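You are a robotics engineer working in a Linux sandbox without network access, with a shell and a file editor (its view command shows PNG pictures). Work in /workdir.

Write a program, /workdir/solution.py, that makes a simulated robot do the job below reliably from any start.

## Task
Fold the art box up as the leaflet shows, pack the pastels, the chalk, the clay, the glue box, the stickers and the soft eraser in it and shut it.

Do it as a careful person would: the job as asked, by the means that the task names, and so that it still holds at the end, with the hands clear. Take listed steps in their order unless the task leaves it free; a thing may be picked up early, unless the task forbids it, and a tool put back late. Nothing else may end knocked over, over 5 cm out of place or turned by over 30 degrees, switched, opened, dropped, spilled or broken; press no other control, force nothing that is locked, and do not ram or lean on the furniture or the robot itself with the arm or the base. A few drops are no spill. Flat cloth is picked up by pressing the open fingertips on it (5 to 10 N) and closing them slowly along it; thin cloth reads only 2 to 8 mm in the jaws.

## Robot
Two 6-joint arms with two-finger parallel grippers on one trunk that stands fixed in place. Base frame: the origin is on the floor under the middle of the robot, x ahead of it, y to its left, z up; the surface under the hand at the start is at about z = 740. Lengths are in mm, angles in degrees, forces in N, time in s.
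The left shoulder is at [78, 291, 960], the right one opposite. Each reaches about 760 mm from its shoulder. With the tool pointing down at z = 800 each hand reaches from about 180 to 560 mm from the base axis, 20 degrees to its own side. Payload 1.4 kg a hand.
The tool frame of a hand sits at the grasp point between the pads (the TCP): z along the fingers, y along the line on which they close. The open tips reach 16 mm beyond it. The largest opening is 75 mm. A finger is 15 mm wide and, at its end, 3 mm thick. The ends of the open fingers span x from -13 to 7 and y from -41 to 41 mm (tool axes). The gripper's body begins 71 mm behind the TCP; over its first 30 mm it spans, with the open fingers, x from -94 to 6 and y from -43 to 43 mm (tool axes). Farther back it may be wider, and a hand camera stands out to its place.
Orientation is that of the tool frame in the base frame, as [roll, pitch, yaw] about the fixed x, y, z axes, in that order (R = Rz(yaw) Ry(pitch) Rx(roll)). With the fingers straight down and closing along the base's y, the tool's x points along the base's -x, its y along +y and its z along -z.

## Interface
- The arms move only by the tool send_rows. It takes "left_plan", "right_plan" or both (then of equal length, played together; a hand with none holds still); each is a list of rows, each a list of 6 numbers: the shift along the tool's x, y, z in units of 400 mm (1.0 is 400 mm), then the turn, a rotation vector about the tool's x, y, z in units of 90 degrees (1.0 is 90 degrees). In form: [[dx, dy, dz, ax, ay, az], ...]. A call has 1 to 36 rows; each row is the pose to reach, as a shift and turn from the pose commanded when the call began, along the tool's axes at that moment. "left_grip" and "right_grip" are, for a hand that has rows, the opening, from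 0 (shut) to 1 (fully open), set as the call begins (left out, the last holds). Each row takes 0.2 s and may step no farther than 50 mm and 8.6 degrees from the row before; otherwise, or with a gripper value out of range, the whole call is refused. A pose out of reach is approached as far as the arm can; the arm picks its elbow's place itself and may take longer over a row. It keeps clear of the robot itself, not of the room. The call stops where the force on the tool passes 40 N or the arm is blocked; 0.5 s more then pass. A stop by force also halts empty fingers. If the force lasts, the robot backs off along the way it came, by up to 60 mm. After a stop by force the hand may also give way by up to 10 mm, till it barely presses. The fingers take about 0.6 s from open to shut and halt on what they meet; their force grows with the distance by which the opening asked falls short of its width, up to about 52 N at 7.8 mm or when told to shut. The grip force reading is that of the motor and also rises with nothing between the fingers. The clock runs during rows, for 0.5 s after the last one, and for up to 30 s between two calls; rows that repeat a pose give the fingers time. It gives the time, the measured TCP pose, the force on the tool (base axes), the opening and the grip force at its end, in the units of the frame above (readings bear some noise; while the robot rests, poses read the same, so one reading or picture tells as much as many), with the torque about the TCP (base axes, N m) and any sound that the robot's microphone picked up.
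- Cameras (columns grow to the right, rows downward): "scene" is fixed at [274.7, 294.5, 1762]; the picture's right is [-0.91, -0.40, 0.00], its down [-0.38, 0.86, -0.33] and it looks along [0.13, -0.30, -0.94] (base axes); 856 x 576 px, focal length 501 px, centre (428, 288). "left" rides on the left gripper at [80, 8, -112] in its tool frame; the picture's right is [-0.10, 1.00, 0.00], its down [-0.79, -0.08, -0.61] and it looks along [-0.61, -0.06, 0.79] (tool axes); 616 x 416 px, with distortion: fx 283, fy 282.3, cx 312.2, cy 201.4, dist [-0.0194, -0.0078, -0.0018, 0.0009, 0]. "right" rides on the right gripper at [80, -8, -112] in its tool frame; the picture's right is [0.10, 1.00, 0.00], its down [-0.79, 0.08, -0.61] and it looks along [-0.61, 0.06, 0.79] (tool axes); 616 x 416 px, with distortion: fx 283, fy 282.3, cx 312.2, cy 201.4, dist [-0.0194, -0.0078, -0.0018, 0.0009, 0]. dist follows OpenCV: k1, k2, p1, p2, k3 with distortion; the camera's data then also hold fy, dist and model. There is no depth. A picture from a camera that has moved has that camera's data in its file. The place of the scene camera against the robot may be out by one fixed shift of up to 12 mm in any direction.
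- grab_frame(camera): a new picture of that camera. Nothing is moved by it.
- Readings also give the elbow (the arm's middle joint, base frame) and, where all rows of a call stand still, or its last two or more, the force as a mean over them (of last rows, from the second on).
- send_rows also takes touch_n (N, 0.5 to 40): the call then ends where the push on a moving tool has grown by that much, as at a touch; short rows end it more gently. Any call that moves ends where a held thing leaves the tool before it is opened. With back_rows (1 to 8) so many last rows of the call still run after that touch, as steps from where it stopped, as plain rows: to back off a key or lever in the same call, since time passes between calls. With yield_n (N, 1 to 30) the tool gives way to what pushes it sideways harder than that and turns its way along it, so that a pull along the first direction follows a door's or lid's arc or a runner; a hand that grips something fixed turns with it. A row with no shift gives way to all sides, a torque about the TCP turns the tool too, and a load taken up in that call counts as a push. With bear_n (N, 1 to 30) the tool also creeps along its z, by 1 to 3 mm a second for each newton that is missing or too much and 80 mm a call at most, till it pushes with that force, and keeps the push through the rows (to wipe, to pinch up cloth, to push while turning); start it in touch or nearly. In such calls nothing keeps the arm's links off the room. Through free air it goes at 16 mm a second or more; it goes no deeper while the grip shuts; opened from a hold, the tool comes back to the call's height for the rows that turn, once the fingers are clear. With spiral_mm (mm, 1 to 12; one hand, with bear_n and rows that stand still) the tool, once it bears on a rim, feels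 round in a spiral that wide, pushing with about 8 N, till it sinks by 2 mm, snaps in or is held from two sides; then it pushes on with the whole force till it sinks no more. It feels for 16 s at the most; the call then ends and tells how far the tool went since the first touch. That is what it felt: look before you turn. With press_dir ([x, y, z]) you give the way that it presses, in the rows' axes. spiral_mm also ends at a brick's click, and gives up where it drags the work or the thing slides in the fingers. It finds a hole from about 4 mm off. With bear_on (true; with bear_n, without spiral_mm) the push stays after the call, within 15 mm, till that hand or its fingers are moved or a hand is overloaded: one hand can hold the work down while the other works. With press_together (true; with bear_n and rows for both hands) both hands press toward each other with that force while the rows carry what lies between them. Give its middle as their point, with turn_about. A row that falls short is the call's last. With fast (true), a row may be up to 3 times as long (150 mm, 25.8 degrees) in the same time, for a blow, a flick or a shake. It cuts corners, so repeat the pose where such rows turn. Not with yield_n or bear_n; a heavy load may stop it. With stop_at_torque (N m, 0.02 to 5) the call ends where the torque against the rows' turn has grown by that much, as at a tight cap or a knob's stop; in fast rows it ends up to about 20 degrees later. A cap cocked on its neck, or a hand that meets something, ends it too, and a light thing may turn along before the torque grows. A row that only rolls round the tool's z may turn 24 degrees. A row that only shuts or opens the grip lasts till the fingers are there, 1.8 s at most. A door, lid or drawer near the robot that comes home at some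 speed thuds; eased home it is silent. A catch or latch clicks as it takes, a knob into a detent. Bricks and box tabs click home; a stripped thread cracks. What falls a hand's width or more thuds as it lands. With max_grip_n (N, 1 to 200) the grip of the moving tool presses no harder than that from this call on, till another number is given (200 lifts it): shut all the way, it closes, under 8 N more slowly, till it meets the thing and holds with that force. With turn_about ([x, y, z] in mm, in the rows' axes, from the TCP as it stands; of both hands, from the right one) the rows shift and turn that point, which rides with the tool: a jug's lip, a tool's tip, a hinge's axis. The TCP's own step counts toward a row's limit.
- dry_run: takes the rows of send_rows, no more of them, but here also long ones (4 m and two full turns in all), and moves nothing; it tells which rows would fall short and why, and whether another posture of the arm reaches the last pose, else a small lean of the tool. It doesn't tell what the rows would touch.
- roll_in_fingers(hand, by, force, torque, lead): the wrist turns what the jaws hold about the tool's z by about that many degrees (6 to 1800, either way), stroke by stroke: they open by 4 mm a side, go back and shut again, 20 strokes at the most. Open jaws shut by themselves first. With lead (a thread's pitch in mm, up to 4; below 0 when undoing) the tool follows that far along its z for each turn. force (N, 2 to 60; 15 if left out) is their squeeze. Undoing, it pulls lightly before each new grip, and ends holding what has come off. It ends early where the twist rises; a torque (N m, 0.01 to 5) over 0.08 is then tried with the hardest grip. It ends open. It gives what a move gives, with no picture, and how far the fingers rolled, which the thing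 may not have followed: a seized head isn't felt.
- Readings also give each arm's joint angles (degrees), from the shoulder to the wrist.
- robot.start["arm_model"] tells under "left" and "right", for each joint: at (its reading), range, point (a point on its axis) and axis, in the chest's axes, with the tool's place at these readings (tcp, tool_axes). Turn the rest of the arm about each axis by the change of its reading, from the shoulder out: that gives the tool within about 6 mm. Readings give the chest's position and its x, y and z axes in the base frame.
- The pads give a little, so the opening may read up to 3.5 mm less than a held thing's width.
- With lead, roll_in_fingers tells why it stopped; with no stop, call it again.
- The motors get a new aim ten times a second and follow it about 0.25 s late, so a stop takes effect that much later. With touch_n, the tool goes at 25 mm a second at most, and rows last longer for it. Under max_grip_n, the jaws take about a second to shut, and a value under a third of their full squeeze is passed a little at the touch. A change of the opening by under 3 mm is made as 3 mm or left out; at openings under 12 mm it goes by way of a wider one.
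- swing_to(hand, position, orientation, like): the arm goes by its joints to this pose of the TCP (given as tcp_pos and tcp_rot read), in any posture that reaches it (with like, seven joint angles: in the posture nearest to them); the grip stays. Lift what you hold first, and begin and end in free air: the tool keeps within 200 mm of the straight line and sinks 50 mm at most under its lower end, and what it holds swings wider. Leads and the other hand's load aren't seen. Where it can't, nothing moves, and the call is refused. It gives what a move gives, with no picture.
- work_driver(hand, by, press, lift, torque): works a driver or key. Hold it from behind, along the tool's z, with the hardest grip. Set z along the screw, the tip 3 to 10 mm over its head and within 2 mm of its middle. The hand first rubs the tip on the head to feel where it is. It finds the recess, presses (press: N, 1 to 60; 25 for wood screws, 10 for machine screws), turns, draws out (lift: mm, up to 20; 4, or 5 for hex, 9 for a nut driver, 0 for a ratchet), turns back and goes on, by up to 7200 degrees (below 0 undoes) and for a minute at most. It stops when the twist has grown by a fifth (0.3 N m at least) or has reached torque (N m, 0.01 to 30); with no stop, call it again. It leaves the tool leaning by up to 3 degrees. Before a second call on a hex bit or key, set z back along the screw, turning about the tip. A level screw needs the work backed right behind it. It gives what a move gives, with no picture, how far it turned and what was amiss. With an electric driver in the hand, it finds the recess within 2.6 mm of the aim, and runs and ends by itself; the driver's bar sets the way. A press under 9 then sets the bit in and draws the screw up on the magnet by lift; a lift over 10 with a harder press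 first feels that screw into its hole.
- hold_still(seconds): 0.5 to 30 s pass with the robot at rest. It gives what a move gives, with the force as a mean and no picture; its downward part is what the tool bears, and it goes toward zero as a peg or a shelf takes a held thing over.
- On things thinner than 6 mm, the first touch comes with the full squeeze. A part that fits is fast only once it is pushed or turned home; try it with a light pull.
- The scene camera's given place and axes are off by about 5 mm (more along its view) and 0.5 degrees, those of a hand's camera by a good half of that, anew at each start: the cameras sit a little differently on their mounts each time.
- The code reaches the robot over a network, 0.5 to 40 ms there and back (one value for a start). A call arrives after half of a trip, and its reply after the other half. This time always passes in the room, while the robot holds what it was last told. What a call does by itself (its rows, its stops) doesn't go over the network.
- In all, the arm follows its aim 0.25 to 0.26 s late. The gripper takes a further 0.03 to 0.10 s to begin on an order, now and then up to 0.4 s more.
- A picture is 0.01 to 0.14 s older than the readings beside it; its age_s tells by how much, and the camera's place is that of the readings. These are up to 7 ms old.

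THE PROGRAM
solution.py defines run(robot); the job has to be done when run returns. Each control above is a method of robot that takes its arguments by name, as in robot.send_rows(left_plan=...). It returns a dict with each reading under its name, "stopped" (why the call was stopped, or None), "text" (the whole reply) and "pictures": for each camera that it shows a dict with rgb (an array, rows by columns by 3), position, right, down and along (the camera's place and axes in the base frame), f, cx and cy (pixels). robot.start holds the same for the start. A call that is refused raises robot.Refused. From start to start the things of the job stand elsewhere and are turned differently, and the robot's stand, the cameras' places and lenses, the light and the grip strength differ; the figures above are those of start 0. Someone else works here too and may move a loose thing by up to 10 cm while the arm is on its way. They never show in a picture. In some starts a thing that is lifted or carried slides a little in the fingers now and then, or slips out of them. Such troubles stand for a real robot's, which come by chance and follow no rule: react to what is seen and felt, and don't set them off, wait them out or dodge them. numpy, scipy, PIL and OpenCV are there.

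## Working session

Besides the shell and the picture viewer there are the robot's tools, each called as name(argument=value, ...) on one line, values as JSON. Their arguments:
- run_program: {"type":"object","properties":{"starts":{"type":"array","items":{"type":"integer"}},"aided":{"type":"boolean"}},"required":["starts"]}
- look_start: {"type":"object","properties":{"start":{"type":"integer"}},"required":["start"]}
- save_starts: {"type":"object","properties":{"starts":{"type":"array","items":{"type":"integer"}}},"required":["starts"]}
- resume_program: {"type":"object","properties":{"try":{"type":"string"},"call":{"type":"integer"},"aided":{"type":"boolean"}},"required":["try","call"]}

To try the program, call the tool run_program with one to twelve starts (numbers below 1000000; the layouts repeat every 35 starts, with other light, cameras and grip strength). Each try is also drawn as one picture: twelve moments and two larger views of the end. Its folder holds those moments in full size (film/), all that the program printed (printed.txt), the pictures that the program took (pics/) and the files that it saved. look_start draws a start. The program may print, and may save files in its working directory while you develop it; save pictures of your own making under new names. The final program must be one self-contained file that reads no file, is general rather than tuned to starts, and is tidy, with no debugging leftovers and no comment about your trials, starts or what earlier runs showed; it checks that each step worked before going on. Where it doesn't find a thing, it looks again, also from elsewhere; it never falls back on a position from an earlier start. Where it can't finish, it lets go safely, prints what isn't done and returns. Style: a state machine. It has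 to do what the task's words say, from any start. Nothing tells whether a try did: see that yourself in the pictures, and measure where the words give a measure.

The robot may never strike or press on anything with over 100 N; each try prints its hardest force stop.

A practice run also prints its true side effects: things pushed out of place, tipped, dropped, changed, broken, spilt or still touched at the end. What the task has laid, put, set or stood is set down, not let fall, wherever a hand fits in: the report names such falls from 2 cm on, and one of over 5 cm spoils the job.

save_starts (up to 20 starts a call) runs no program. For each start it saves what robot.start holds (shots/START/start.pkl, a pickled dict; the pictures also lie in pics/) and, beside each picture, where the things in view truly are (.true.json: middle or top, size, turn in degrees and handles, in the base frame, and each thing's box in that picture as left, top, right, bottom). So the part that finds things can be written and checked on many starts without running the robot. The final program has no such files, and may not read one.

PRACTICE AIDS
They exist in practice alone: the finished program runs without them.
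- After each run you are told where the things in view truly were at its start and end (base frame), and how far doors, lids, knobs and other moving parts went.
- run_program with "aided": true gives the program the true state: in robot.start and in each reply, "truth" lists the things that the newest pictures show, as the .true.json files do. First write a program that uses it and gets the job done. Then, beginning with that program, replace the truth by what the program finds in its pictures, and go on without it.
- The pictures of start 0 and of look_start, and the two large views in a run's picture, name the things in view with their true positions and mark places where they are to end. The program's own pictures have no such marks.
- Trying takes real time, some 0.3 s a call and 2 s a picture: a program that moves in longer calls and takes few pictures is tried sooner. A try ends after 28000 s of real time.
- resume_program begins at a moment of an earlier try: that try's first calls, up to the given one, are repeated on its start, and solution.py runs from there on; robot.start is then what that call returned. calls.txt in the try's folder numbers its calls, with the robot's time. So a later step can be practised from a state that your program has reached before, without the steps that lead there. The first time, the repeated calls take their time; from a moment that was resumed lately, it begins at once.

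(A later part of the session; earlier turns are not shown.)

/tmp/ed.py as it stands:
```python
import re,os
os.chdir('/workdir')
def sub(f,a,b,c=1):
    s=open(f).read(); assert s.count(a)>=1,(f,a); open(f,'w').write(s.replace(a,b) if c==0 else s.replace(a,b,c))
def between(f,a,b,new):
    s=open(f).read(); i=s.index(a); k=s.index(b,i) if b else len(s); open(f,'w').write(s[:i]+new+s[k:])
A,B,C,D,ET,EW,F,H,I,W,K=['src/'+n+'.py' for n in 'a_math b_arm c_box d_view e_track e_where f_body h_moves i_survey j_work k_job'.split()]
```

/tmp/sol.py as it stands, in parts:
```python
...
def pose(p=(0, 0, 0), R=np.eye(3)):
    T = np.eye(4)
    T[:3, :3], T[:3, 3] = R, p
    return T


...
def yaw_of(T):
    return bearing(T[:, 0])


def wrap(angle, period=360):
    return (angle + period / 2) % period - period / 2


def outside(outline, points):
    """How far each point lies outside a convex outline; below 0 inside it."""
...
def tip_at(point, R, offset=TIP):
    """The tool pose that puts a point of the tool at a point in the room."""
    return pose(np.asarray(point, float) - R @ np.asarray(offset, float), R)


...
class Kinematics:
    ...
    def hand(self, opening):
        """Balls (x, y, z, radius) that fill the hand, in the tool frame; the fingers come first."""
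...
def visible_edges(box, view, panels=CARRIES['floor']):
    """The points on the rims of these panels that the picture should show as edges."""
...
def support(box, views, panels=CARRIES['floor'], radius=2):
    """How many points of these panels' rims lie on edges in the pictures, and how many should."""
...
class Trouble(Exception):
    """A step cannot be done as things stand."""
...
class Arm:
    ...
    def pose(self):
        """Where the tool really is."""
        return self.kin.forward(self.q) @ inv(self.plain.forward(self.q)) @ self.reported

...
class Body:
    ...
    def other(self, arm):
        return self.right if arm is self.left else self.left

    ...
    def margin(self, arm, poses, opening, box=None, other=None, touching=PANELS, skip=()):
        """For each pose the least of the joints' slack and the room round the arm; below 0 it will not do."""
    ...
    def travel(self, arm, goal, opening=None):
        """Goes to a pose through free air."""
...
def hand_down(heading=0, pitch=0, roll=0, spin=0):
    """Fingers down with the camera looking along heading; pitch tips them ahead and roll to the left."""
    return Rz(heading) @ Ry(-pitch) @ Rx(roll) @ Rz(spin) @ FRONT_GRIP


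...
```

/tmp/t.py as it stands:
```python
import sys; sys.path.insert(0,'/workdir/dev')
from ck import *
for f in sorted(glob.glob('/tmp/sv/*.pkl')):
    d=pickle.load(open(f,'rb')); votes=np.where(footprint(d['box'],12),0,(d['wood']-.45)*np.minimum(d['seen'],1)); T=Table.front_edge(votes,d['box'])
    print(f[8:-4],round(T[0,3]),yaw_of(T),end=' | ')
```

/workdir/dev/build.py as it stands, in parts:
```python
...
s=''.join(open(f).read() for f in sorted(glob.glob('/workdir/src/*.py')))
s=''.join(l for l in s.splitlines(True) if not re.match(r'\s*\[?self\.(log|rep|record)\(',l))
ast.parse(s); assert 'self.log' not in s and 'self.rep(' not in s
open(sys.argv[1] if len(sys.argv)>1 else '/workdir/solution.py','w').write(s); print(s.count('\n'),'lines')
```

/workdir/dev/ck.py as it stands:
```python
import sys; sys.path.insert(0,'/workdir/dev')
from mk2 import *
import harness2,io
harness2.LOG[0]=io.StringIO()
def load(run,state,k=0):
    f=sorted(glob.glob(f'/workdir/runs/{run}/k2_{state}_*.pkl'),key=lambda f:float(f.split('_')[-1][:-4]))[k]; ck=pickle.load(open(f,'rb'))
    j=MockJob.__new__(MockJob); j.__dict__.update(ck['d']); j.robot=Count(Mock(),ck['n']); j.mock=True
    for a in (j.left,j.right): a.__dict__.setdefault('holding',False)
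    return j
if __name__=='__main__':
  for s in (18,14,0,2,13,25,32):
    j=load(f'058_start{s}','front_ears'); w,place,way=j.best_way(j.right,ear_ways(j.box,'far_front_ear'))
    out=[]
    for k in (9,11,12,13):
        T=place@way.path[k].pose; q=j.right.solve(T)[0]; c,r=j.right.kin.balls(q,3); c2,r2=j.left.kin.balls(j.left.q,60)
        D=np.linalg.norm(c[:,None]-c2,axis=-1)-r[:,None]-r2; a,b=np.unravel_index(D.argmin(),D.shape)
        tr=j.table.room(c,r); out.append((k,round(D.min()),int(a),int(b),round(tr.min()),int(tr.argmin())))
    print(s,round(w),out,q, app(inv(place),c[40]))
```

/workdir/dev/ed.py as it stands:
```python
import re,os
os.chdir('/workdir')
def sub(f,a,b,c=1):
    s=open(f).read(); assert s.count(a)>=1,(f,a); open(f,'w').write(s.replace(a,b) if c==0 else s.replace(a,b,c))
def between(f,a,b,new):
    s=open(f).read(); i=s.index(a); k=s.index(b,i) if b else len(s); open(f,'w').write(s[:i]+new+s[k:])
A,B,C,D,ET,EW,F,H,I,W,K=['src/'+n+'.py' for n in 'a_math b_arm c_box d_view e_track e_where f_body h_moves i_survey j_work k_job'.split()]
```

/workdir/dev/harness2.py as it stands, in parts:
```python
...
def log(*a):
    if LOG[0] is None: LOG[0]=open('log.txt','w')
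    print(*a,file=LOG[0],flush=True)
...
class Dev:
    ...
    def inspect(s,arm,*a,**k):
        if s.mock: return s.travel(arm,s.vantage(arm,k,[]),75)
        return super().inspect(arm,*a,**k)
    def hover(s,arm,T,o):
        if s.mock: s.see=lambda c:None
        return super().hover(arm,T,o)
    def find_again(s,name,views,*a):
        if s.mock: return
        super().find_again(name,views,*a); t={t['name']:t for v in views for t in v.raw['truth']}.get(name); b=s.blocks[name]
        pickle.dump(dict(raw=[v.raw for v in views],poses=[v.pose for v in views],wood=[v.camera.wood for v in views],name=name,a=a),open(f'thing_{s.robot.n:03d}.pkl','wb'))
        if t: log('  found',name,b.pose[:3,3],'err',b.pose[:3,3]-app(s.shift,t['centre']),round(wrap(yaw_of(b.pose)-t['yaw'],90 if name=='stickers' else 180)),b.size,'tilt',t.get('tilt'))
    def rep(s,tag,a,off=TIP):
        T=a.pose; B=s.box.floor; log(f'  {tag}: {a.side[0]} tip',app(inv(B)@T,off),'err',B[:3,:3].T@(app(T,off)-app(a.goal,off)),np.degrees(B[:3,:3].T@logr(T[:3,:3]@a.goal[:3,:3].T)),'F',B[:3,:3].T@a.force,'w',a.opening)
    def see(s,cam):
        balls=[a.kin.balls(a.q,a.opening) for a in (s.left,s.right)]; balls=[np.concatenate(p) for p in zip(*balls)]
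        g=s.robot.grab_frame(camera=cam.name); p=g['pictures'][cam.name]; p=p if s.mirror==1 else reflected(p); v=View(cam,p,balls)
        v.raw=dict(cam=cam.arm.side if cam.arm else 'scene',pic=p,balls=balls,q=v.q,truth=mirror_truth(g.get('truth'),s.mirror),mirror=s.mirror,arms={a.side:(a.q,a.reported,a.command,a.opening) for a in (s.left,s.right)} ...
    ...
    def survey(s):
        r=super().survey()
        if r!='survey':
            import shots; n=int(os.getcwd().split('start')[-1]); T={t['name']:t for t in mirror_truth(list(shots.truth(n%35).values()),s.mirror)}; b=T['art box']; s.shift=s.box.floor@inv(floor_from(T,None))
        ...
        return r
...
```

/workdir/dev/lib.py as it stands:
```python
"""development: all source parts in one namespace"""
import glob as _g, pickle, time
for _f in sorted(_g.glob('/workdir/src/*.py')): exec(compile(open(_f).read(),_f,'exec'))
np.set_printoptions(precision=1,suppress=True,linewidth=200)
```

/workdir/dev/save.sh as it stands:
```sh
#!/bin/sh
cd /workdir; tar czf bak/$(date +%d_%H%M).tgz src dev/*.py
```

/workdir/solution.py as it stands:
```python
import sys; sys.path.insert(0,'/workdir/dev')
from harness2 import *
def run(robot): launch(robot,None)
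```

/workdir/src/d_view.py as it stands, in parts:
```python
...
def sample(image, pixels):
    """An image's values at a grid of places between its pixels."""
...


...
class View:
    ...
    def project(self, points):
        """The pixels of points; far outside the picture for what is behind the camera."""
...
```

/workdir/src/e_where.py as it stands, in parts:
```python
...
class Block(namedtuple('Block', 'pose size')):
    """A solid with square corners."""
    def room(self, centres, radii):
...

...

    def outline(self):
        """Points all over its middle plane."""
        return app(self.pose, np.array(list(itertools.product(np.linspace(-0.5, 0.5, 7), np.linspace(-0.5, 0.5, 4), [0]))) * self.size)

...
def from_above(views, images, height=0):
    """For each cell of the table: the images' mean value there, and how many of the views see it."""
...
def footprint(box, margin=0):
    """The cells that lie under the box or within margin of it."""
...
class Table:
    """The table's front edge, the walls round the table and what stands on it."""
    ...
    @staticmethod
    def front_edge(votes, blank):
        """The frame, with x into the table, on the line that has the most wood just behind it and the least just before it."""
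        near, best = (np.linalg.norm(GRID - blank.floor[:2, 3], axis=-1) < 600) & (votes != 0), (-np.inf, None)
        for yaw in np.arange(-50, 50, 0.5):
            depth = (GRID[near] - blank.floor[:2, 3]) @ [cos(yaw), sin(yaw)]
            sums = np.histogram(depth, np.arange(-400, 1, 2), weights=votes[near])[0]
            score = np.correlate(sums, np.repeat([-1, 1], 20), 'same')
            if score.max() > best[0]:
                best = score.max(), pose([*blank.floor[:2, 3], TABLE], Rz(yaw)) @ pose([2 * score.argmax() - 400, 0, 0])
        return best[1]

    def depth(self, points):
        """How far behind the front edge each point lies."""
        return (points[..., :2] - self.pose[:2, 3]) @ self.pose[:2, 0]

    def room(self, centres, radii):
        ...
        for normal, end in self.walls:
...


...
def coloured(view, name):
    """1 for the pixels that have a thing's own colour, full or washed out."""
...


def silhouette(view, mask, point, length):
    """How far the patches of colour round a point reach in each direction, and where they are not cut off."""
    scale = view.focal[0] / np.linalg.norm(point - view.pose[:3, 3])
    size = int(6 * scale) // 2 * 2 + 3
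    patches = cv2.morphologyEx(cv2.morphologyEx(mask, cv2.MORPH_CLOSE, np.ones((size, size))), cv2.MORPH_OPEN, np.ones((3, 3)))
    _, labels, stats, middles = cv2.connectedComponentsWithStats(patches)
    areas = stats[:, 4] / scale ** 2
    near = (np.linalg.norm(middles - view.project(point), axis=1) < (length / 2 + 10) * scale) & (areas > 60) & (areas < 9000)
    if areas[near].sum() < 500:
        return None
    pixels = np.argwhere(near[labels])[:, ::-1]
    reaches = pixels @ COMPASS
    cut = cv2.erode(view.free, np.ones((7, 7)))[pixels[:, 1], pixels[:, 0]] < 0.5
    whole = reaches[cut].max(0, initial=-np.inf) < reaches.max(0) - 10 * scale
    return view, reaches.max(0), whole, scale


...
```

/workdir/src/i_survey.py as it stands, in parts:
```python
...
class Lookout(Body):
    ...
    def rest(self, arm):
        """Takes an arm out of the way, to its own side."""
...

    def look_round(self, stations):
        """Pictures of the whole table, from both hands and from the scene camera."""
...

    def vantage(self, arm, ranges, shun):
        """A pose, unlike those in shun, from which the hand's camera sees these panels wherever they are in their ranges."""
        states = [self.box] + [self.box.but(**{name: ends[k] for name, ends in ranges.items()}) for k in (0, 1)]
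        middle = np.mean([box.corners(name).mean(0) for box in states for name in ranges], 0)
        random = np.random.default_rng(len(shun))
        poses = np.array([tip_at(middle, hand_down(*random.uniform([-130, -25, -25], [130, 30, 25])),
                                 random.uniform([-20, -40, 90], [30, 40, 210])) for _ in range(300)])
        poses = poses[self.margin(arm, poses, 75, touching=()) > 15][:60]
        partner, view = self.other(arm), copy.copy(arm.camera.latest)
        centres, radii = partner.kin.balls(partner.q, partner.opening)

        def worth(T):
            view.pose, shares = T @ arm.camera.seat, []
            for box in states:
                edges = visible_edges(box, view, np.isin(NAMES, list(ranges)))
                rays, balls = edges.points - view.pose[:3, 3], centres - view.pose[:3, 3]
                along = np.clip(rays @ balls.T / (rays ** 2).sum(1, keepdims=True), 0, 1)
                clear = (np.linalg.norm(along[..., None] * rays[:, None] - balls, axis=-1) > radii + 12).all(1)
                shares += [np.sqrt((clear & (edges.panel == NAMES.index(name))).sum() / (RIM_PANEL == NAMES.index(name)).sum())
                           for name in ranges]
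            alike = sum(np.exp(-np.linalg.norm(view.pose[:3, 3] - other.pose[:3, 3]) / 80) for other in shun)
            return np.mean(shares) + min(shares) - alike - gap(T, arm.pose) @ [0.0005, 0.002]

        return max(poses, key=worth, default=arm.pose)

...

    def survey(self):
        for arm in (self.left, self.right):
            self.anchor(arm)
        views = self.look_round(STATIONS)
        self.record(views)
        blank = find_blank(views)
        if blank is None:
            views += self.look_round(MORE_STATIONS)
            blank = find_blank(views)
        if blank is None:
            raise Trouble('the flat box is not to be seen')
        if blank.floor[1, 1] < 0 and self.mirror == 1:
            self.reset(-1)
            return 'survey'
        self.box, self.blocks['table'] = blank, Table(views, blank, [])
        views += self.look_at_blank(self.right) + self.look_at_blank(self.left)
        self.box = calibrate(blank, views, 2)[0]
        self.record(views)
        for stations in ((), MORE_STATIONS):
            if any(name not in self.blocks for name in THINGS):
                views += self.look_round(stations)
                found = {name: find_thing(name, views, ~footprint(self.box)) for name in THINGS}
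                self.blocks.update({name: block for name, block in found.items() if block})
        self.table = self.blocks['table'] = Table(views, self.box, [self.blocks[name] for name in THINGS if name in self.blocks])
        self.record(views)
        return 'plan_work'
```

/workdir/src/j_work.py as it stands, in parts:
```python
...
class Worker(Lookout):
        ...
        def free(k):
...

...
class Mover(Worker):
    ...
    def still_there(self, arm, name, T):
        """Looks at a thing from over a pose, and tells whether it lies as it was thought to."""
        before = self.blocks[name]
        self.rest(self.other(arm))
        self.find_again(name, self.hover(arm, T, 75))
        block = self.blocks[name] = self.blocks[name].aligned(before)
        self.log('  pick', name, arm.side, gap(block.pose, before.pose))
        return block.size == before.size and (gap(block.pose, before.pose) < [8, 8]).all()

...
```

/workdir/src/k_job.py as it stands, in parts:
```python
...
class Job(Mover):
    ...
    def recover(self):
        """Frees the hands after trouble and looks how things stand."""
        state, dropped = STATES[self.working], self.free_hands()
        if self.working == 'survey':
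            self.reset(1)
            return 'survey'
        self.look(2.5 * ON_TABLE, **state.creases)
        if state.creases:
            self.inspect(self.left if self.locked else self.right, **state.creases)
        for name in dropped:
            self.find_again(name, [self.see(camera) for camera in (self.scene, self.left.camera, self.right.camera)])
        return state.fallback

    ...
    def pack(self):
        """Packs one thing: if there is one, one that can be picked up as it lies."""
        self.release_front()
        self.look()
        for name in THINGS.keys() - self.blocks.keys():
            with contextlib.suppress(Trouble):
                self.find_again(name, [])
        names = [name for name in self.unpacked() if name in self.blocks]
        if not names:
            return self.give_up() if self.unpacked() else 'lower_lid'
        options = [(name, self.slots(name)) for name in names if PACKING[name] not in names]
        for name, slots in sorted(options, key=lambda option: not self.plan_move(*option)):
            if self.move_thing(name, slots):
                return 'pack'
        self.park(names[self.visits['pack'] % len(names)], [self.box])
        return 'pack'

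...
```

```bash
cd /workdir/dev; cat > /tmp/e.py <<'EOF'
import sys; sys.path.insert(0,'/workdir/dev')
from ed import *
between(EW,"    def front_edge(votes, blank):","    def depth(self, points):",'''    def front_edge(votes, blank):
        """The frame, with x into the table, on the line ahead that has the most wood just behind it and the least just before."""
        near, best = np.linalg.norm(GRID - blank.floor[:2, 3], axis=-1) < 600, (-np.inf, None)
        for yaw in np.arange(-70, 70, 0.5):
            ahead = np.array([cos(yaw), sin(yaw)])
            depths = np.arange(100, max(blank.floor[:2, 3] @ ahead, 200), 2)
            score = np.correlate(np.histogram(GRID[near] @ ahead, depths, weights=votes[near])[0], np.repeat([-1, 1], 20), 'same')
            if score.max() > best[0]:
                best = score.max(), pose([*depths[score.argmax()] * ahead, TABLE], Rz(yaw))
        return best[1]

''')
EOF
python3 /tmp/e.py; sed -i 's/round(T\[0,3\])/T[:2,3].round()/' /tmp/t.py; python3 /tmp/t.py; echo; python3 fake.py 4 7; pgrep -f tb3 | wc -l
```

```text
058_start0 [306.   0.] 0.0 | 058_start13 [302.   0.] 0.0 | 058_start14 [250.   0.] 0.0 | 058_start18 [254.   2.] 0.5 | 058_start2 [254.   0.] 0.0 | 058_start22 [206.   0.] 0.0 | 058_start25 [254.   0.] 0.0 | 058_start3 [206.   0.] 0.0 | 058_start30 [254.   0.] 0.0 | 058_start32 [254.   0.] 0.0 | 058_start5 [206.   0.] 0.0 | 058_start6 [206.   0.] 0.0 | 060_start0 [304.   3.] 0.5 | 060_start10 [206.   0.] 0.0 | 060_start3 [206.   0.] 0.0 | 060_start33 [254.   0.] 0.0 | 062_start1 [254.   0.] 0.0 | 062_start11 [306.   0.] 0.0 | 
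4 [] [ 420. -366.] -38 [ 218. -218.] -45 [([0.7, -0.7], 990), ([-0.7, -0.7], 362)]
7 [] [ 358. -341.] -66 [ 218. -218.] -45 [([0.7, -0.7], 976), ([-0.7, -0.7], 379)]
3
```

```bash
cd /workdir; sh dev/save.sh; cd dev; cat > /tmp/e.py <<'EOF'
import sys; sys.path.insert(0,'/workdir/dev')
from ed import *
between(EW,"def silhouette(view, mask, point, length):",None,'''def in_sight(view, point, box, blocks):
    """1 for the pixels in which neither the robot, the box nor one of the blocks hides what lies round a point."""
    eye, hidden = view.pose[:3, 3], np.zeros(view.free.shape, np.uint8)
    shapes = [box.corners(name) for name in NAMES if app(inv(box[name]), [eye, point])[:, 2].prod() < 0]
    for block in blocks:
        local = app(inv(block.pose), [eye, point]) / block.size
        if not ((local.min(0) > 0.5) | (local.max(0) < -0.5)).any():
            shapes.append(block.corners())
    for corners in shapes:
        if app(inv(view.pose), corners)[:, 2].min() > 20:
            cv2.fillConvexPoly(hidden, cv2.convexHull(view.project(corners).astype(np.int32)), 1)
    return view.free * (1 - hidden)


Patch = namedtuple('Patch', 'view rim scale')  # the scale is in pixels per mm


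def patch_round(view, mask, point, length):
    """What has a thing's colour round a point; None if that is too little."""
    scale = view.focal[0] / np.linalg.norm(point - view.pose[:3, 3])
    size = int(6 * scale) // 2 * 2 + 3
    patches = cv2.morphologyEx(cv2.morphologyEx(mask, cv2.MORPH_CLOSE, np.ones((size, size))), cv2.MORPH_OPEN, np.ones((3, 3)))
    _, labels, stats, middles = cv2.connectedComponentsWithStats(patches)
    areas = stats[:, 4] / scale ** 2
    near = (np.linalg.norm(middles - view.project(point), axis=1) < (length / 2 + 20) * scale) & (areas > 60) & (areas < 9000)
    if areas[near].sum() < 400:
        return None
    return Patch(view, np.vstack(cv2.findContours(near[labels].astype(np.uint8), cv2.RETR_EXTERNAL, cv2.CHAIN_APPROX_NONE)[0])[:, 0], scale)


def fit_thing(size, patches, point, box, blocks):
    """How badly a thing of this size that lies at the height of a point fits the patches, and the thing as it fits best."""
    shapes, best = [], (np.inf, None)
    for view, rim, scale in patches:
        sight = cv2.erode(in_sight(view, point + [0, 0, size[2] / 2], box, blocks), np.ones((int(2 * scale) * 2 + 7,) * 2))
        reaches = rim @ COMPASS
        whole = reaches[sight[rim[:, 1], rim[:, 0]] < 0.5].max(0, initial=-np.inf) < reaches.max(0) - 8 * scale
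        if whole.sum() > 6:
            shapes.append((view, reaches.max(0), whole, scale))
    if max((whole.sum() for _, _, whole, _ in shapes), default=0) < 14:
        return best

    def lying(x, size):
        return Block(pose([*x[:2], point[2] + size[2] / 2], Rz(x[2])), size)

    def misses(x, size):
        corners = lying(x, size).corners()
        gaps = [((view.project(corners) @ COMPASS).max(0) - reach, whole, scale) for view, reach, whole, scale in shapes]
        return np.concatenate([np.where(whole, gap, np.minimum(gap, 0)) / (0.5 + scale) for gap, whole, scale in gaps])

    middle = optimize.least_squares(lambda x: misses([*x, 0], (size[1],) * 2 + size[2:]), point[:2], loss='soft_l1', max_nfev=8).x
    for order, doubt in (((0, 1, 2), 1), ((0, 2, 1), 2), ((1, 2, 0), 2)):
        faces = tuple(size[k] for k in order)
        yaw = min(range(0, 180, 15), key=lambda yaw: np.abs(misses([*middle, yaw], faces)).sum())
        fit = optimize.least_squares(misses, [*middle, yaw], loss='cauchy', f_scale=2, args=(faces,), max_nfev=25)
        miss = doubt * np.minimum(np.abs(fit.fun), 6).sum() / sum(whole.sum() for _, _, whole, _ in shapes)
        if miss < best[0]:
            best = miss, lying(fit.x, faces)
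    return best


def lies_flat(block, blocks):
    """Whether a thing lies by itself on the table or the box's floor, or else on one of the blocks."""
    if block.bottom() < TABLE + 4:
        return all(other.room(block.outline(), 0).min() > -6 for other in blocks)
    return any(abs(other.top() - block.bottom()) < 1 and other.room(block.pose[:3, 3] - [0, 0, block.size[2] / 2], 0) < 4 for other in blocks)


def find_thing(name, views, box, blocks=(), where=True, height=10):
    """A thing in one of the cells where, at about that height, amid the box and other blocks; None if it is not seen clearly."""
    size, masks = THINGS[name].size, [coloured(view, name) for view in views]
    share = from_above(views, masks, height)[0]
    score = (cv2.GaussianBlur(share, (0, 0), 12 / CELL) - cv2.GaussianBlur(share, (0, 0), 45 / CELL)
             - 3 * cv2.dilate(np.maximum(cv2.blur(share, (30, 30)) - 0.45, 0), np.ones((41, 41)))) * where
    peaks = sorted(np.argwhere((score > 0.12) & (score == cv2.dilate(score, np.ones((21, 21))))).tolist(), key=lambda k: -score[tuple(k)])
    best = 3.2, None
    for point in (np.r_[GRID[tuple(k)], TABLE + height] for k in peaks[:4]):
        patches = list(filter(None, (patch_round(view, mask, point, size[0]) for view, mask in zip(views, masks))))
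        levels = [TABLE + CARD * (outside(box.corners('floor')[:, :2], point) < 0)]
        levels += [block.top() for block in blocks if block.room(point, 0) < size[0]]
        for level in levels + [TABLE + 12, TABLE + 30, TABLE + 50]:
            if level in levels or best[0] > 1.5:
                miss, block = fit_thing(size, patches, np.r_[point[:2], level], box, blocks)
                miss = miss if block and lies_flat(block, blocks) else 1.3 * miss + 0.5
                best = min(best, (miss, block), key=lambda fit: fit[0])
    return best[1]
''')
sub(EW,'''    def outline(self):
        """Points all over''','''    def top(self):
        return self.pose[2, 3] + self.size[2] / 2

    def bottom(self):
        return self.pose[2, 3] - self.size[2] / 2

    def outline(self):
        """Points all over''')
between(I,"    def vantage(self, arm, ranges, shun):","    def survey(self):",'''    def vantage(self, arm, middle, sights, shun):
        """A pose, unlike those of the views in shun, from which the hand's camera sees the most of something round a point.

        For a view, sights gives each part's points that are in sight and how many it has in all.
        """
        random = np.random.default_rng(len(shun))
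        poses = np.array([tip_at(middle, hand_down(*random.uniform([-130, -25, -25], [130, 30, 25])),
                                 random.uniform([-20, -40, 90], [30, 40, 210])) for _ in range(300)])
        poses = poses[self.margin(arm, poses, 75, touching=()) > 15][:60]
        partner, view = self.other(arm), copy.copy(arm.camera.latest)
        centres, radii = partner.kin.balls(partner.q, partner.opening)

        def worth(T):
            view.pose, shares = T @ arm.camera.seat, []
            for points, count in sights(view):
                rays, balls = points - view.pose[:3, 3], centres - view.pose[:3, 3]
                along = np.clip(rays @ balls.T / (rays ** 2).sum(1, keepdims=True), 0, 1)
                shares.append(np.sqrt((np.linalg.norm(along[..., None] * rays[:, None] - balls, axis=-1) > radii + 12).all(1).sum() / count))
            alike = sum(np.exp(-np.linalg.norm(view.pose[:3, 3] - other.pose[:3, 3]) / 80) for other in shun)
            return np.mean(shares) + min(shares) - alike - gap(T, arm.pose) @ [0.0005, 0.002]

        return max(poses, key=worth, default=arm.pose)

    def face_panels(self, arm, ranges, shun=()):
        """Takes a hand to where its camera sees some panels wherever they are in their ranges."""
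        states = [self.box] + [self.box.but(**{name: ends[k] for name, ends in ranges.items()}) for k in (0, 1)]

        def sights(view):
            return [(edges.points[edges.panel == k], (RIM_PANEL == k).sum()) for box in states
                    for edges in [visible_edges(box, view, np.isin(NAMES, list(ranges)))] for k in map(NAMES.index, ranges)]

        self.travel(arm, self.vantage(arm, np.mean([box.corners(name).mean(0) for box in states for name in ranges], 0), sights, shun), 75)

    def face_thing(self, arm, name, shun=()):
        """Takes a hand to where its camera sees a thing and the room round it."""
        block = self.blocks[name]
        points = np.vstack([Block(block.pose, np.add(block.size, [more, more, 0])).corners() for more in (0, 12, 24)])

        def sights(view):
            sight = in_sight(view, block.pose[:3, 3], self.box, self.things(but=name))
            return [(points[sample(sight, view.project(points)[None])[0] > 0.5], len(points))]

        self.travel(arm, self.vantage(arm, block.pose[:3, 3], sights, shun), 75)

    def inspect(self, arm, doubt=ON_TABLE, **ranges):
        """Measures some creases with the help of a free hand, from one place after another till they are seen well."""
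        earlier, expected = [], self.box.angles
        for _ in range(3):
            self.box = self.box.but(**expected)
            self.face_panels(arm, ranges, earlier)
            self.look(doubt, earlier, **ranges)
            earlier.append(arm.camera.latest)
            evidence = [support(self.box, self.views, np.isin(NAMES, name)) for name in ranges]
            self.log('  evidence', np.round(evidence).tolist())
            if all(found > max(0.5 * count, 8) for found, count in evidence):
                return

    def things(self, but=None):
        return [block for name, block in self.blocks.items() if name in THINGS and name != but]

    def find_near(self, name, views, looks):
        """A thing that is near where it was: in these pictures or, after at least so many looks, in those of the nearer hand."""
        before = self.blocks[name]
        near = np.linalg.norm(GRID - before.pose[:2, 3], axis=-1) < 160
        arm = min((self.left, self.right), key=lambda arm: gap(arm.pose, before.pose)[0])
        for look in range(4):
            if look:
                with contextlib.suppress(NoWay):
                    self.face_thing(arm, name, [view for view in views if view.camera is arm.camera])
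                views += [self.see(arm.camera), self.see(self.scene)]
            if look >= looks:
                block = find_thing(name, views, self.box, self.things(but=name), near, before.pose[2, 3] - TABLE)
                if block and (lies_flat(block, self.things(but=name)) or look > 1):
                    return block
        return None

    def find_again(self, name, views=(), looks=0):
        """Brings a thing up to date: from close by if it is near where it was, else by looking all round."""
        views = list(views)
        block = self.find_near(name, views, looks) if name in self.blocks else None
        for stations in (STATIONS, MORE_STATIONS):
            if block is None:
                views += self.look_round(stations)
                block = find_thing(name, views, self.box, self.things(but=name))
                for arm in (self.left, self.right):
                    self.rest(arm)
        self.found(name, views, block)
        if block is None:
            if name in self.blocks and outside(self.box.corners('floor')[:, :2], self.blocks[name].pose[:3, 3]) > 0:
                del self.blocks[name]
            raise Trouble(f'the {name} is not to be seen')
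        self.blocks[name] = block

''')
sub(I,"found = {name: find_thing(name, views, ~footprint(self.box)) for name in THINGS}","found = {name: find_thing(name, views, self.box, where=~footprint(self.box)) for name in THINGS}")
sub(I,"Table(views, self.box, [self.blocks[name] for name in THINGS if name in self.blocks])","Table(views, self.box, self.things())")
sub(W,"""        self.find_again(name, self.hover(arm, T, 75))
        self.log('  put'""","""        self.find_again(name, looks=1)
        self.log('  put'""")
sub(K,"""            self.find_again(name, [self.see(camera) for camera in (self.scene, self.left.camera, self.right.camera)])""","""            self.find_again(name, looks=2)""")
sub(K,"self.find_again(name, [])","self.find_again(name)")
HH='dev/harness2.py'
sub(HH,"if s.mock: return s.travel(arm,s.vantage(arm,k,[]),75)","if s.mock: return s.face_panels(arm,k)")
between(HH,"    def find_again(s,name,views,*a):","    def rep(s,",'''    def find_again(s,name,views=(),looks=0):
        if s.mock: return looks and s.face_thing(min((s.left,s.right),key=lambda a:gap(a.pose,s.blocks[name].pose)[0]),name)
        super().find_again(name,views,looks)
    def found(s,name,views,b):
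        t={t['name']:t for v in views for t in v.raw['truth']}.get(name)
        pickle.dump(dict(raw=[v.raw for v in views],poses=[v.pose for v in views],wood=[v.camera.wood for v in views],name=name,box=s.box,blocks=s.things(name),before=s.blocks.get(name),shift=s.shift),open(f'thing_{s.robot.n:03d}.pkl','wb'))
        if t and b: log('  found',name,b.pose[:3,3],'err',b.pose[:3,3]-app(s.shift,t['centre']),round(wrap(yaw_of(b.pose)-t['yaw'],90 if name=='stickers' else 180)),b.size,'tilt',t.get('tilt'),'views',len(views))
''')
EOF
python3 /tmp/e.py; cat build.py; ls ../runs/*/thing_*.pkl | wc -l
```

```text
"""writes the self-contained program: build.py [path]"""
import glob,re,sys,ast
s=''.join(open(f).read() for f in sorted(glob.glob('/workdir/src/*.py')))
s=''.join(l for l in s.splitlines(True) if not re.match(r'\s*\[?self\.(log|rep|record)\(',l))
ast.parse(s); assert 'self.log' not in s and 'self.rep(' not in s
open(sys.argv[1] if len(sys.argv)>1 else '/workdir/solution.py','w').write(s); print(s.count('\n'),'lines')
301
```

```bash
cd /workdir; ls; ls dev src; wc -l src/*.py; cat dev/build.py
```

```text
bak
dev
pics
runs
shots
solution.py
src
start0
dev:
__pycache__
all.py
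base.py
build.py
c1.py
cast.py
ck.py
coll.py
core.py
e1.py
e2.py
e3.py
e4.py
e5.py
e6.py
e7.py
ed.py
fake.py
geo.py
harness.py
harness2.py
job.py
l.sh
lib.py
log.txt
map.py
mk.py
mk2.py
mock.py
mot.py
ov.py
p1.py
p_.py
q1.py
q2.py
q3.py
q4.py
q5.py
rec.py
save.sh
shots.py
show.py
sv.py
t.sh
t1.py
t10.py
t11.py
t12.py
t13.py
t14.py
t15.py
t16.py
t2.py
t3.py
t4.py
t5.py
t6.py
t7.py
t8.py
t9.py
tb.py
tb2.py
tb3.py
th.py
top.py
top2.py
usex.sh
v1.py
v10.py
v11.py
v12.py
v13.py
v14.py
v2.py
v3.py
v4.py
v5.py
v6.py
v7.py
v8.py
v9.py
x.py

src:
a_math.py
b_arm.py
c_box.py
d_view.py
e_track.py
e_where.py
f_body.py
h_moves.py
i_survey.py
j_work.py
k_job.py
   121 src/a_math.py
   123 src/b_arm.py
    92 src/c_box.py
   125 src/d_view.py
   232 src/e_track.py
   240 src/e_where.py
   237 src/f_body.py
   293 src/h_moves.py
   186 src/i_survey.py
   393 src/j_work.py
   417 src/k_job.py
  2459 total
"""writes the self-contained program: build.py [path]"""
import glob,re,sys,ast
s=''.join(open(f).read() for f in sorted(glob.glob('/workdir/src/*.py')))
s=''.join(l for l in s.splitlines(True) if not re.match(r'\s*\[?self\.(log|rep|record)\(',l))
ast.parse(s); assert 'self.log' not in s and 'self.rep(' not in s
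open(sys.argv[1] if len(sys.argv)>1 else '/workdir/solution.py','w').write(s); print(s.count('\n'),'lines')
```

```bash
cd /workdir; cat src/a_math.py src/b_arm.py src/c_box.py
```

```text
"""Folds the art box from its flat blank, packs six things in it and shuts it.

Lengths are in mm, angles in degrees and forces in N. A pose is a 4 x 4 matrix.
"""
import contextlib
import copy
import functools
import itertools
import math
import re
from collections import Counter, namedtuple

import cv2
import numpy as np
from scipy import ndimage, optimize
from scipy.spatial.transform import Rotation

# ---------------------------------------------------------------- geometry

DOWN = np.array([0.0, 0.0, -1.0])


def sin(angle):
    return np.sin(np.radians(angle))


def cos(angle):
    return np.cos(np.radians(angle))


def unit(v):
    v = np.asarray(v, float)
    return v / np.linalg.norm(v, axis=-1, keepdims=True)


def rotv(v):
    """The rotation matrix of a rotation vector in radians."""
    return cv2.Rodrigues(np.asarray(v, float))[0]


def logr(R):
    return Rotation.from_matrix(R).as_rotvec()


def Rx(angle):
    return rotv([math.radians(angle), 0, 0])


def Ry(angle):
    return rotv([0, math.radians(angle), 0])


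def Rz(angle):
    return rotv([0, 0, math.radians(angle)])


def pose(p=(0, 0, 0), R=np.eye(3)):
    T = np.eye(4)
    T[:3, :3], T[:3, 3] = R, p
    return T


def inv(T):
    return pose(-T[:3, :3].T @ T[:3, 3], T[:3, :3].T)


def app(T, points):
    return np.asarray(points, float) @ T[:3, :3].T + T[:3, 3]


def up(T, height):
    return pose([0, 0, height]) @ T


def about(point, R):
    """The motion that turns by R about a point."""
    return pose(point, R) @ pose(-np.asarray(point, float))


def aim(z, x):
    """The orientation with this z axis and its x axis as near as can be to x."""
    z = unit(z)
    x = unit(np.asarray(x, float) - z * np.dot(x, z))
    return np.c_[x, np.cross(z, x), z]


def blend(A, B, part):
    return pose(A[:3, 3] + part * (B[:3, 3] - A[:3, 3]), A[:3, :3] @ rotv(part * logr(A[:3, :3].T @ B[:3, :3])))


def gap(A, B):
    """The distance and the angle between two poses."""
    trace = np.trace(A[:3, :3].T @ B[:3, :3])
    return np.array([np.linalg.norm(A[:3, 3] - B[:3, 3]), math.degrees(math.acos(np.clip((trace - 1) / 2, -1, 1)))])


def bearing(v):
    return math.degrees(math.atan2(v[1], v[0]))


def yaw_of(T):
    return bearing(T[:, 0])


def wrap(angle, period=360):
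    return (angle + period / 2) % period - period / 2


def outside(outline, points):
    """How far each point lies outside a convex outline; below 0 inside it."""
    sides = np.roll(outline, -1, 0) - outline
    rel = points[..., None, :2] - outline
    turns = sides[:, 0] * rel[..., 1] - sides[:, 1] * rel[..., 0]
    inside = (turns >= 0).all(-1) | (turns <= 0).all(-1)
    along = np.clip((rel * sides).sum(-1) / (sides * sides).sum(1), 0, 1)
    nearest = np.linalg.norm(rel - along[..., None] * sides, axis=-1).min(-1)
    return np.where(inside, -nearest, nearest)


def rectangle(length, width):
    return np.array([(-1, -1), (1, -1), (1, 1), (-1, 1)]) * [length / 2, width / 2]


# ---------------------------------------------------------------- the arms

JOINTS = [0, 1, 3, 4, 5, 6]  # where the six joints stand among the seven readings
LIMITS = np.array([[-148, 173], [-88, 118], [2, 175], [-88, 88], [2, 178], [-118, 118.0]])
STIFFNESS = np.array([80, 80, 80, 10, 10, 10.0])  # N m per radian
FLEX = np.array([0.06, 0.06, 0.06, 0.6, 0.6, 0.6])  # degrees per N m that the readings do not show
HOME, LEAN = np.array([10, 25, 90, 65, 90, 10.0]), -0.7
SHOULDER, UPPER_ARM, FOREARM, WRIST_LINK, FOREARM_BEND = 20.0, 264.0, 252.2, 74.1, 13.76
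WRIST = np.array([-44.1, 0, -166.2])  # the wrist's centre in the tool frame
TIP = np.array([0, 0, 14.0])  # the fingertips in the tool frame
TRUNK = np.array([[-110, -455, 825.0], [155, 455, 890.0]])  # the slab that carries both arms
FINGER_BALLS = 28


def tip_at(point, R, offset=TIP):
    """The tool pose that puts a point of the tool at a point in the room."""
    return pose(np.asarray(point, float) - R @ np.asarray(offset, float), R)


def sag(q):
    """By how much the arm's weight bends each joint beyond its reading."""
    _, q2, q3, q4, q5, _ = np.moveaxis(q, -1, 0)
    wrist = sin(q2 + q3 + q4) * (1.02 + 0.45 * sin(q5))
    elbow = wrist + 4.94 * sin(q2 + q3 - FOREARM_BEND)
    torques = 0 * q2, elbow + 8.41 * sin(q2), elbow, wrist, -0.45 * cos(q2 + q3 + q4) * cos(q5), 0 * q2
    return np.stack(torques, -1) * FLEX


class Kinematics:
    """One arm in closed form. Every method also takes stacks of postures or poses.

    Without errors it is the arm as its readings have it. The errors are six offsets of the joints, how far the tool
    then lies from its reading in the posture HOME, and how the whole arm leans about x and y.
    """

    def __init__(self, side, errors=None):
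        self.side, self.sign, self.errors = side, 1 if side == 'right' else -1, errors
        self.base, self.stand = np.array([60, -300.0 * self.sign, 960]), np.eye(4)
        if errors is not None:
            read, bent = Kinematics(side).forward(HOME)[:3, 3], self.forward(HOME)[:3, 3]
            self.stand = pose(read + errors[6:9], Rx(errors[9]) @ Ry(errors[10] + LEAN)) @ pose(-bent)

    def bend(self, q):
        """What the joints' true angles have over their readings."""
        return 0 if self.errors is None else self.errors[:6] + sag(q) - sag(HOME)

    def chain(self, q):
        """The tool's pose, a point on each joint's axis and the axes."""
        q1, q2, q3, q4, q5, q6 = np.moveaxis((q + self.bend(q))[..., None], -2, 0)
        upward = np.zeros_like(q1) + [0, 0, 1.0]
        out = cos(q1) * [1, 0, 0] + self.sign * sin(q1) * [0, 1, 0]
        across = np.cross(upward, out)

        def way(pitch):
            return out * sin(pitch) + upward * cos(pitch)

        shoulder = self.base + SHOULDER * out
        elbow = shoulder + UPPER_ARM * way(q2)
        forearm = elbow + FOREARM * way(q2 + q3 - FOREARM_BEND)
        link, swivel = way(q2 + q3 + q4), way(q2 + q3 + q4 + 90)
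        wrist = forearm + WRIST_LINK * link
        z = link * sin(q5) + self.sign * across * cos(q5)
        x = swivel * cos(q6) + self.sign * np.cross(z, swivel) * sin(q6)
        T = np.zeros(z.shape[:-1] + (4, 4))
        T[..., :3, :3] = np.stack([x, np.cross(z, x), z], -1)
        T[..., :3, 3] = wrist - T[..., :3, :3] @ WRIST
        T[..., 3, 3] = 1
        points = np.stack([self.base + 0 * out, shoulder, elbow, forearm, wrist, wrist], -2)
        axes = np.stack([self.sign * upward, across, across, across, self.sign * swivel, self.sign * z], -2)
        return self.stand @ T, app(self.stand, points), axes @ self.stand[:3, :3].T

    def forward(self, q):
        return self.chain(q)[0]

    def inverse(self, T):
        """The joint angles for a tool pose and their least distance from a limit; below 0 it is out of reach."""
        T = inv(self.stand) @ T
        wx, wy, wz = np.moveaxis(T[..., :3, :3] @ WRIST + T[..., :3, 3] - self.base, -1, 0)
        q1 = np.arctan2(wy, wx)
        c, s = np.cos(q1), np.sin(q1)
        (x0, x1, x2), (z0, z1, z2) = [(c * T[..., 0, k] + s * T[..., 1, k], c * T[..., 1, k] - s * T[..., 0, k],
                                       T[..., 2, k]) for k in (0, 2)]
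        pitch = np.arctan2(z0, z2) % (2 * np.pi)
        cp, sp = np.cos(pitch), np.sin(pitch)
        reach, height = np.hypot(wx, wy) - SHOULDER - WRIST_LINK * sp, wz - WRIST_LINK * cp
        span = np.hypot(reach, height)
        bend = np.arccos(np.clip((span ** 2 - UPPER_ARM ** 2 - FOREARM ** 2) / (2 * UPPER_ARM * FOREARM), -1, 1))
        q2 = np.arctan2(reach, height) - np.arctan2(FOREARM * np.sin(bend), UPPER_ARM + FOREARM * np.cos(bend))
        q3 = bend + math.radians(FOREARM_BEND)
        q5 = np.arccos(np.clip(self.sign * z1, -1, 1))
        q6 = np.arctan2(self.sign * (x1 * (z2 * cp + z0 * sp) - z1 * (x0 * sp + x2 * cp)), x0 * cp - x2 * sp)
        q = np.degrees(np.stack([self.sign * q1, q2, q3, pitch - q2 - q3, q5, q6], -1))
        q = q - self.bend(q)
        slack = np.minimum(q - LIMITS[:, 0], LIMITS[:, 1] - q).min(-1)
        return q, np.minimum(slack, (UPPER_ARM + FOREARM - 4 - span) / 2)

    def hand(self, opening):
        """Balls (x, y, z, radius) that fill the hand, in the tool frame; the fingers come first."""
        layers = ((10, (-5, 3), 3), (0, (-13, 1), 4.5), (-15, (-24, -12, 0), 6.5),
                  (-32, (-36, -19, -3), 10), (-50, (-50, -29, -8), 14), (-61, (-80,), 11))
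        balls = [(x, side * (opening / 2 + r), z, r) for side in (-1, 1) for z, xs, r in layers for x in xs]
        balls += [(x, y, -84, 20) for x in (-76, -44, -12) for y in (-26, 0, 26)]
        balls += [(-44, 0, z, 36) for z in (-125, -160, -185)]
        balls += [(x, -self.sign * y, z, r) for x, y, z, r in ((80, 8, -112, 19), (45, 5, -118, 9), (15, 2, -124, 9))]
        return np.array(balls, float)

    def balls(self, q, opening):
        """The centres of the balls that fill the hand and the arm, and their radii; the last one is the shoulder."""
        T, points, axes = self.chain(q)
        hand = self.hand(0)
        spread = np.multiply.outer(opening, (np.arange(len(hand)) < FINGER_BALLS)[:, None] * np.sign(hand[:, :3]) * [0, 0.5, 0])
        _, _, elbow, forearm, wrist, _ = np.moveaxis(points, -2, 0)
        shoulder, back = points[..., 1, :], -self.sign * axes[..., 4, :]
        over = unit(np.cross(forearm - elbow, axes[..., 2, :]))
        links = [(forearm + (elbow - forearm) * part + over * rise, r) for part, rise, r in
                 ((0, 0, 42), (0.2, 12, 36), (0.4, 24, 36), (0.6, 36, 38), (0.8, 48, 42), (1, 20, 55))]
        links += [(wrist + back * 55, 38), (forearm + back * 45, 34)]
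        links += [(elbow + (shoulder - elbow) * part, 46) for part in (0.3, 0.55, 0.8)] + [(points[..., 0, :], 62)]
        centres = (hand[:, :3] + spread) @ np.swapaxes(T[..., :3, :3], -1, -2) + T[..., None, :3, 3]
        centres = np.concatenate([centres, np.stack([p for p, _ in links], -2)], -2)
        return centres, np.r_[hand[:, 3], [r for _, r in links]]


# ---------------------------------------------------------------- the box

TABLE, CARD = 740.0, 2.8
Panel = namedtuple('Panel', 'parent hinge heading outline')


def strip(length, width, end_width=None):
    end_width = end_width or width
    return np.array([(0, -width / 2), (length, -end_width / 2), (length, end_width / 2), (0, width / 2)])


def flipped(outline):
    return outline[::-1] * [1, -1]


EAR = np.array([(0, -23.2), (59.9, -23.2), (59.9, 14.5), (39.9, 24.5), (0, 24.5)])
WING = np.array([(0, -75.5), (12.9, -71.8), (27.9, -56.4), (44.6, -26.8), (44.6, 57.8), (0, 75.3)])

# The box's frame lies in the middle of its floor, x across the box and y toward the lid. A panel's frame lies in
# the middle of its crease, u away from the crease, v along it and n toward the inside. Hinge and heading place the
# crease on the parent. The near side is the one toward the robot.
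PANELS = {
    'floor': Panel(None, (0, 0), 0, rectangle(203, 173.2)),
    'far': Panel('floor', (101.5, 0), 0, strip(52.8, 166.4)),
    'near': Panel('floor', (-101.5, 0), 180, strip(52.8, 166.4)),
    'far_front_ear': Panel('far', (26.4, -83.2), -90, EAR),
    'far_back_ear': Panel('far', (26.4, 83.2), 90, flipped(EAR)),
    'near_front_ear': Panel('near', (26.4, 83.2), 90, flipped(EAR)),
    'near_back_ear': Panel('near', (26.4, -83.2), -90, EAR),
    'front': Panel('floor', (0, -86.6), -90, strip(53.1, 203)),
    'top': Panel('front', (53.1, 0), 0, strip(6.8, 198)),
    'inner': Panel('top', (6.8, 0), 0, strip(50.1, 197.2, 191.4)),
    'back': Panel('floor', (0, 86.6), 90, strip(53.1, 203)),
    'lid': Panel('back', (53.1, 0), 0, strip(163.1, 194.2)),
    'flap': Panel('lid', (163.1, 0), 0, strip(45, 184.4, 160.6)),
    'far_wing': Panel('lid', (81.5, -97.1), -90, WING),
    'near_wing': Panel('lid', (81.5, 97.1), 90, flipped(WING)),
}


class Box:
    """Where the box's floor is and how far each crease is folded."""

    def __init__(self, floor, angles=()):
        self.floor = floor
        self.angles = {**dict.fromkeys(list(PANELS)[1:], 0.0), **dict(angles)}
        self.frames = {'floor': floor}

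    def but(self, floor=None, **angles):
        return Box(self.floor if floor is None else floor, {**self.angles, **angles})

    def __getitem__(self, name):
        """The pose of a panel."""
        if name not in self.frames:
            panel = PANELS[name]
            self.frames[name] = self[panel.parent] @ pose([*panel.hinge, 0], Rz(panel.heading) @ Ry(-self.angles[name]))
        return self.frames[name]

    def corners(self, name):
        outline = PANELS[name].outline
        return app(self[name], np.c_[outline, np.zeros(len(outline))])

    def room(self, centres, radii, skip=(), touching=()):
        """The distance of each ball from the nearest panel, up to 40 mm; the panels in touching leave the fingers out."""
        room = np.full(centres.shape[:-1], 40.0)
        radii = np.broadcast_to(radii, room.shape)
        for name, panel in PANELS.items():
            if name not in skip:
                local = app(inv(self[name]), centres)
                low, high = panel.outline.min(0), panel.outline.max(0)
                near = np.linalg.norm(local - np.clip(local, [*low, 0], [*high, 0]), axis=-1) - radii < 40
                near[..., :FINGER_BALLS] &= name not in touching
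                local = local[near]
                distance = np.hypot(np.maximum(outside(panel.outline, local), 0), local[:, 2])
                room[near] = np.minimum(room[near], distance - radii[near] - CARD / 2)
        return room


def on_table(x, y, yaw):
    """The pose of the box's floor lying on the table."""
    return pose([x, y, TABLE + CARD / 2], Rz(yaw))


def pinch(u, v, slant, camera):
    """A grip in a panel's frame: the fingertips at (u, v), the hand leaning from u toward v by slant.

    The hand's camera is on the side of v with camera = 1 and on the other with -1.
    """
    c, s = cos(slant), sin(slant)
    return tip_at([u, v, 0], aim([-c, -s, 0], [-s * camera, c * camera, 0]))
```

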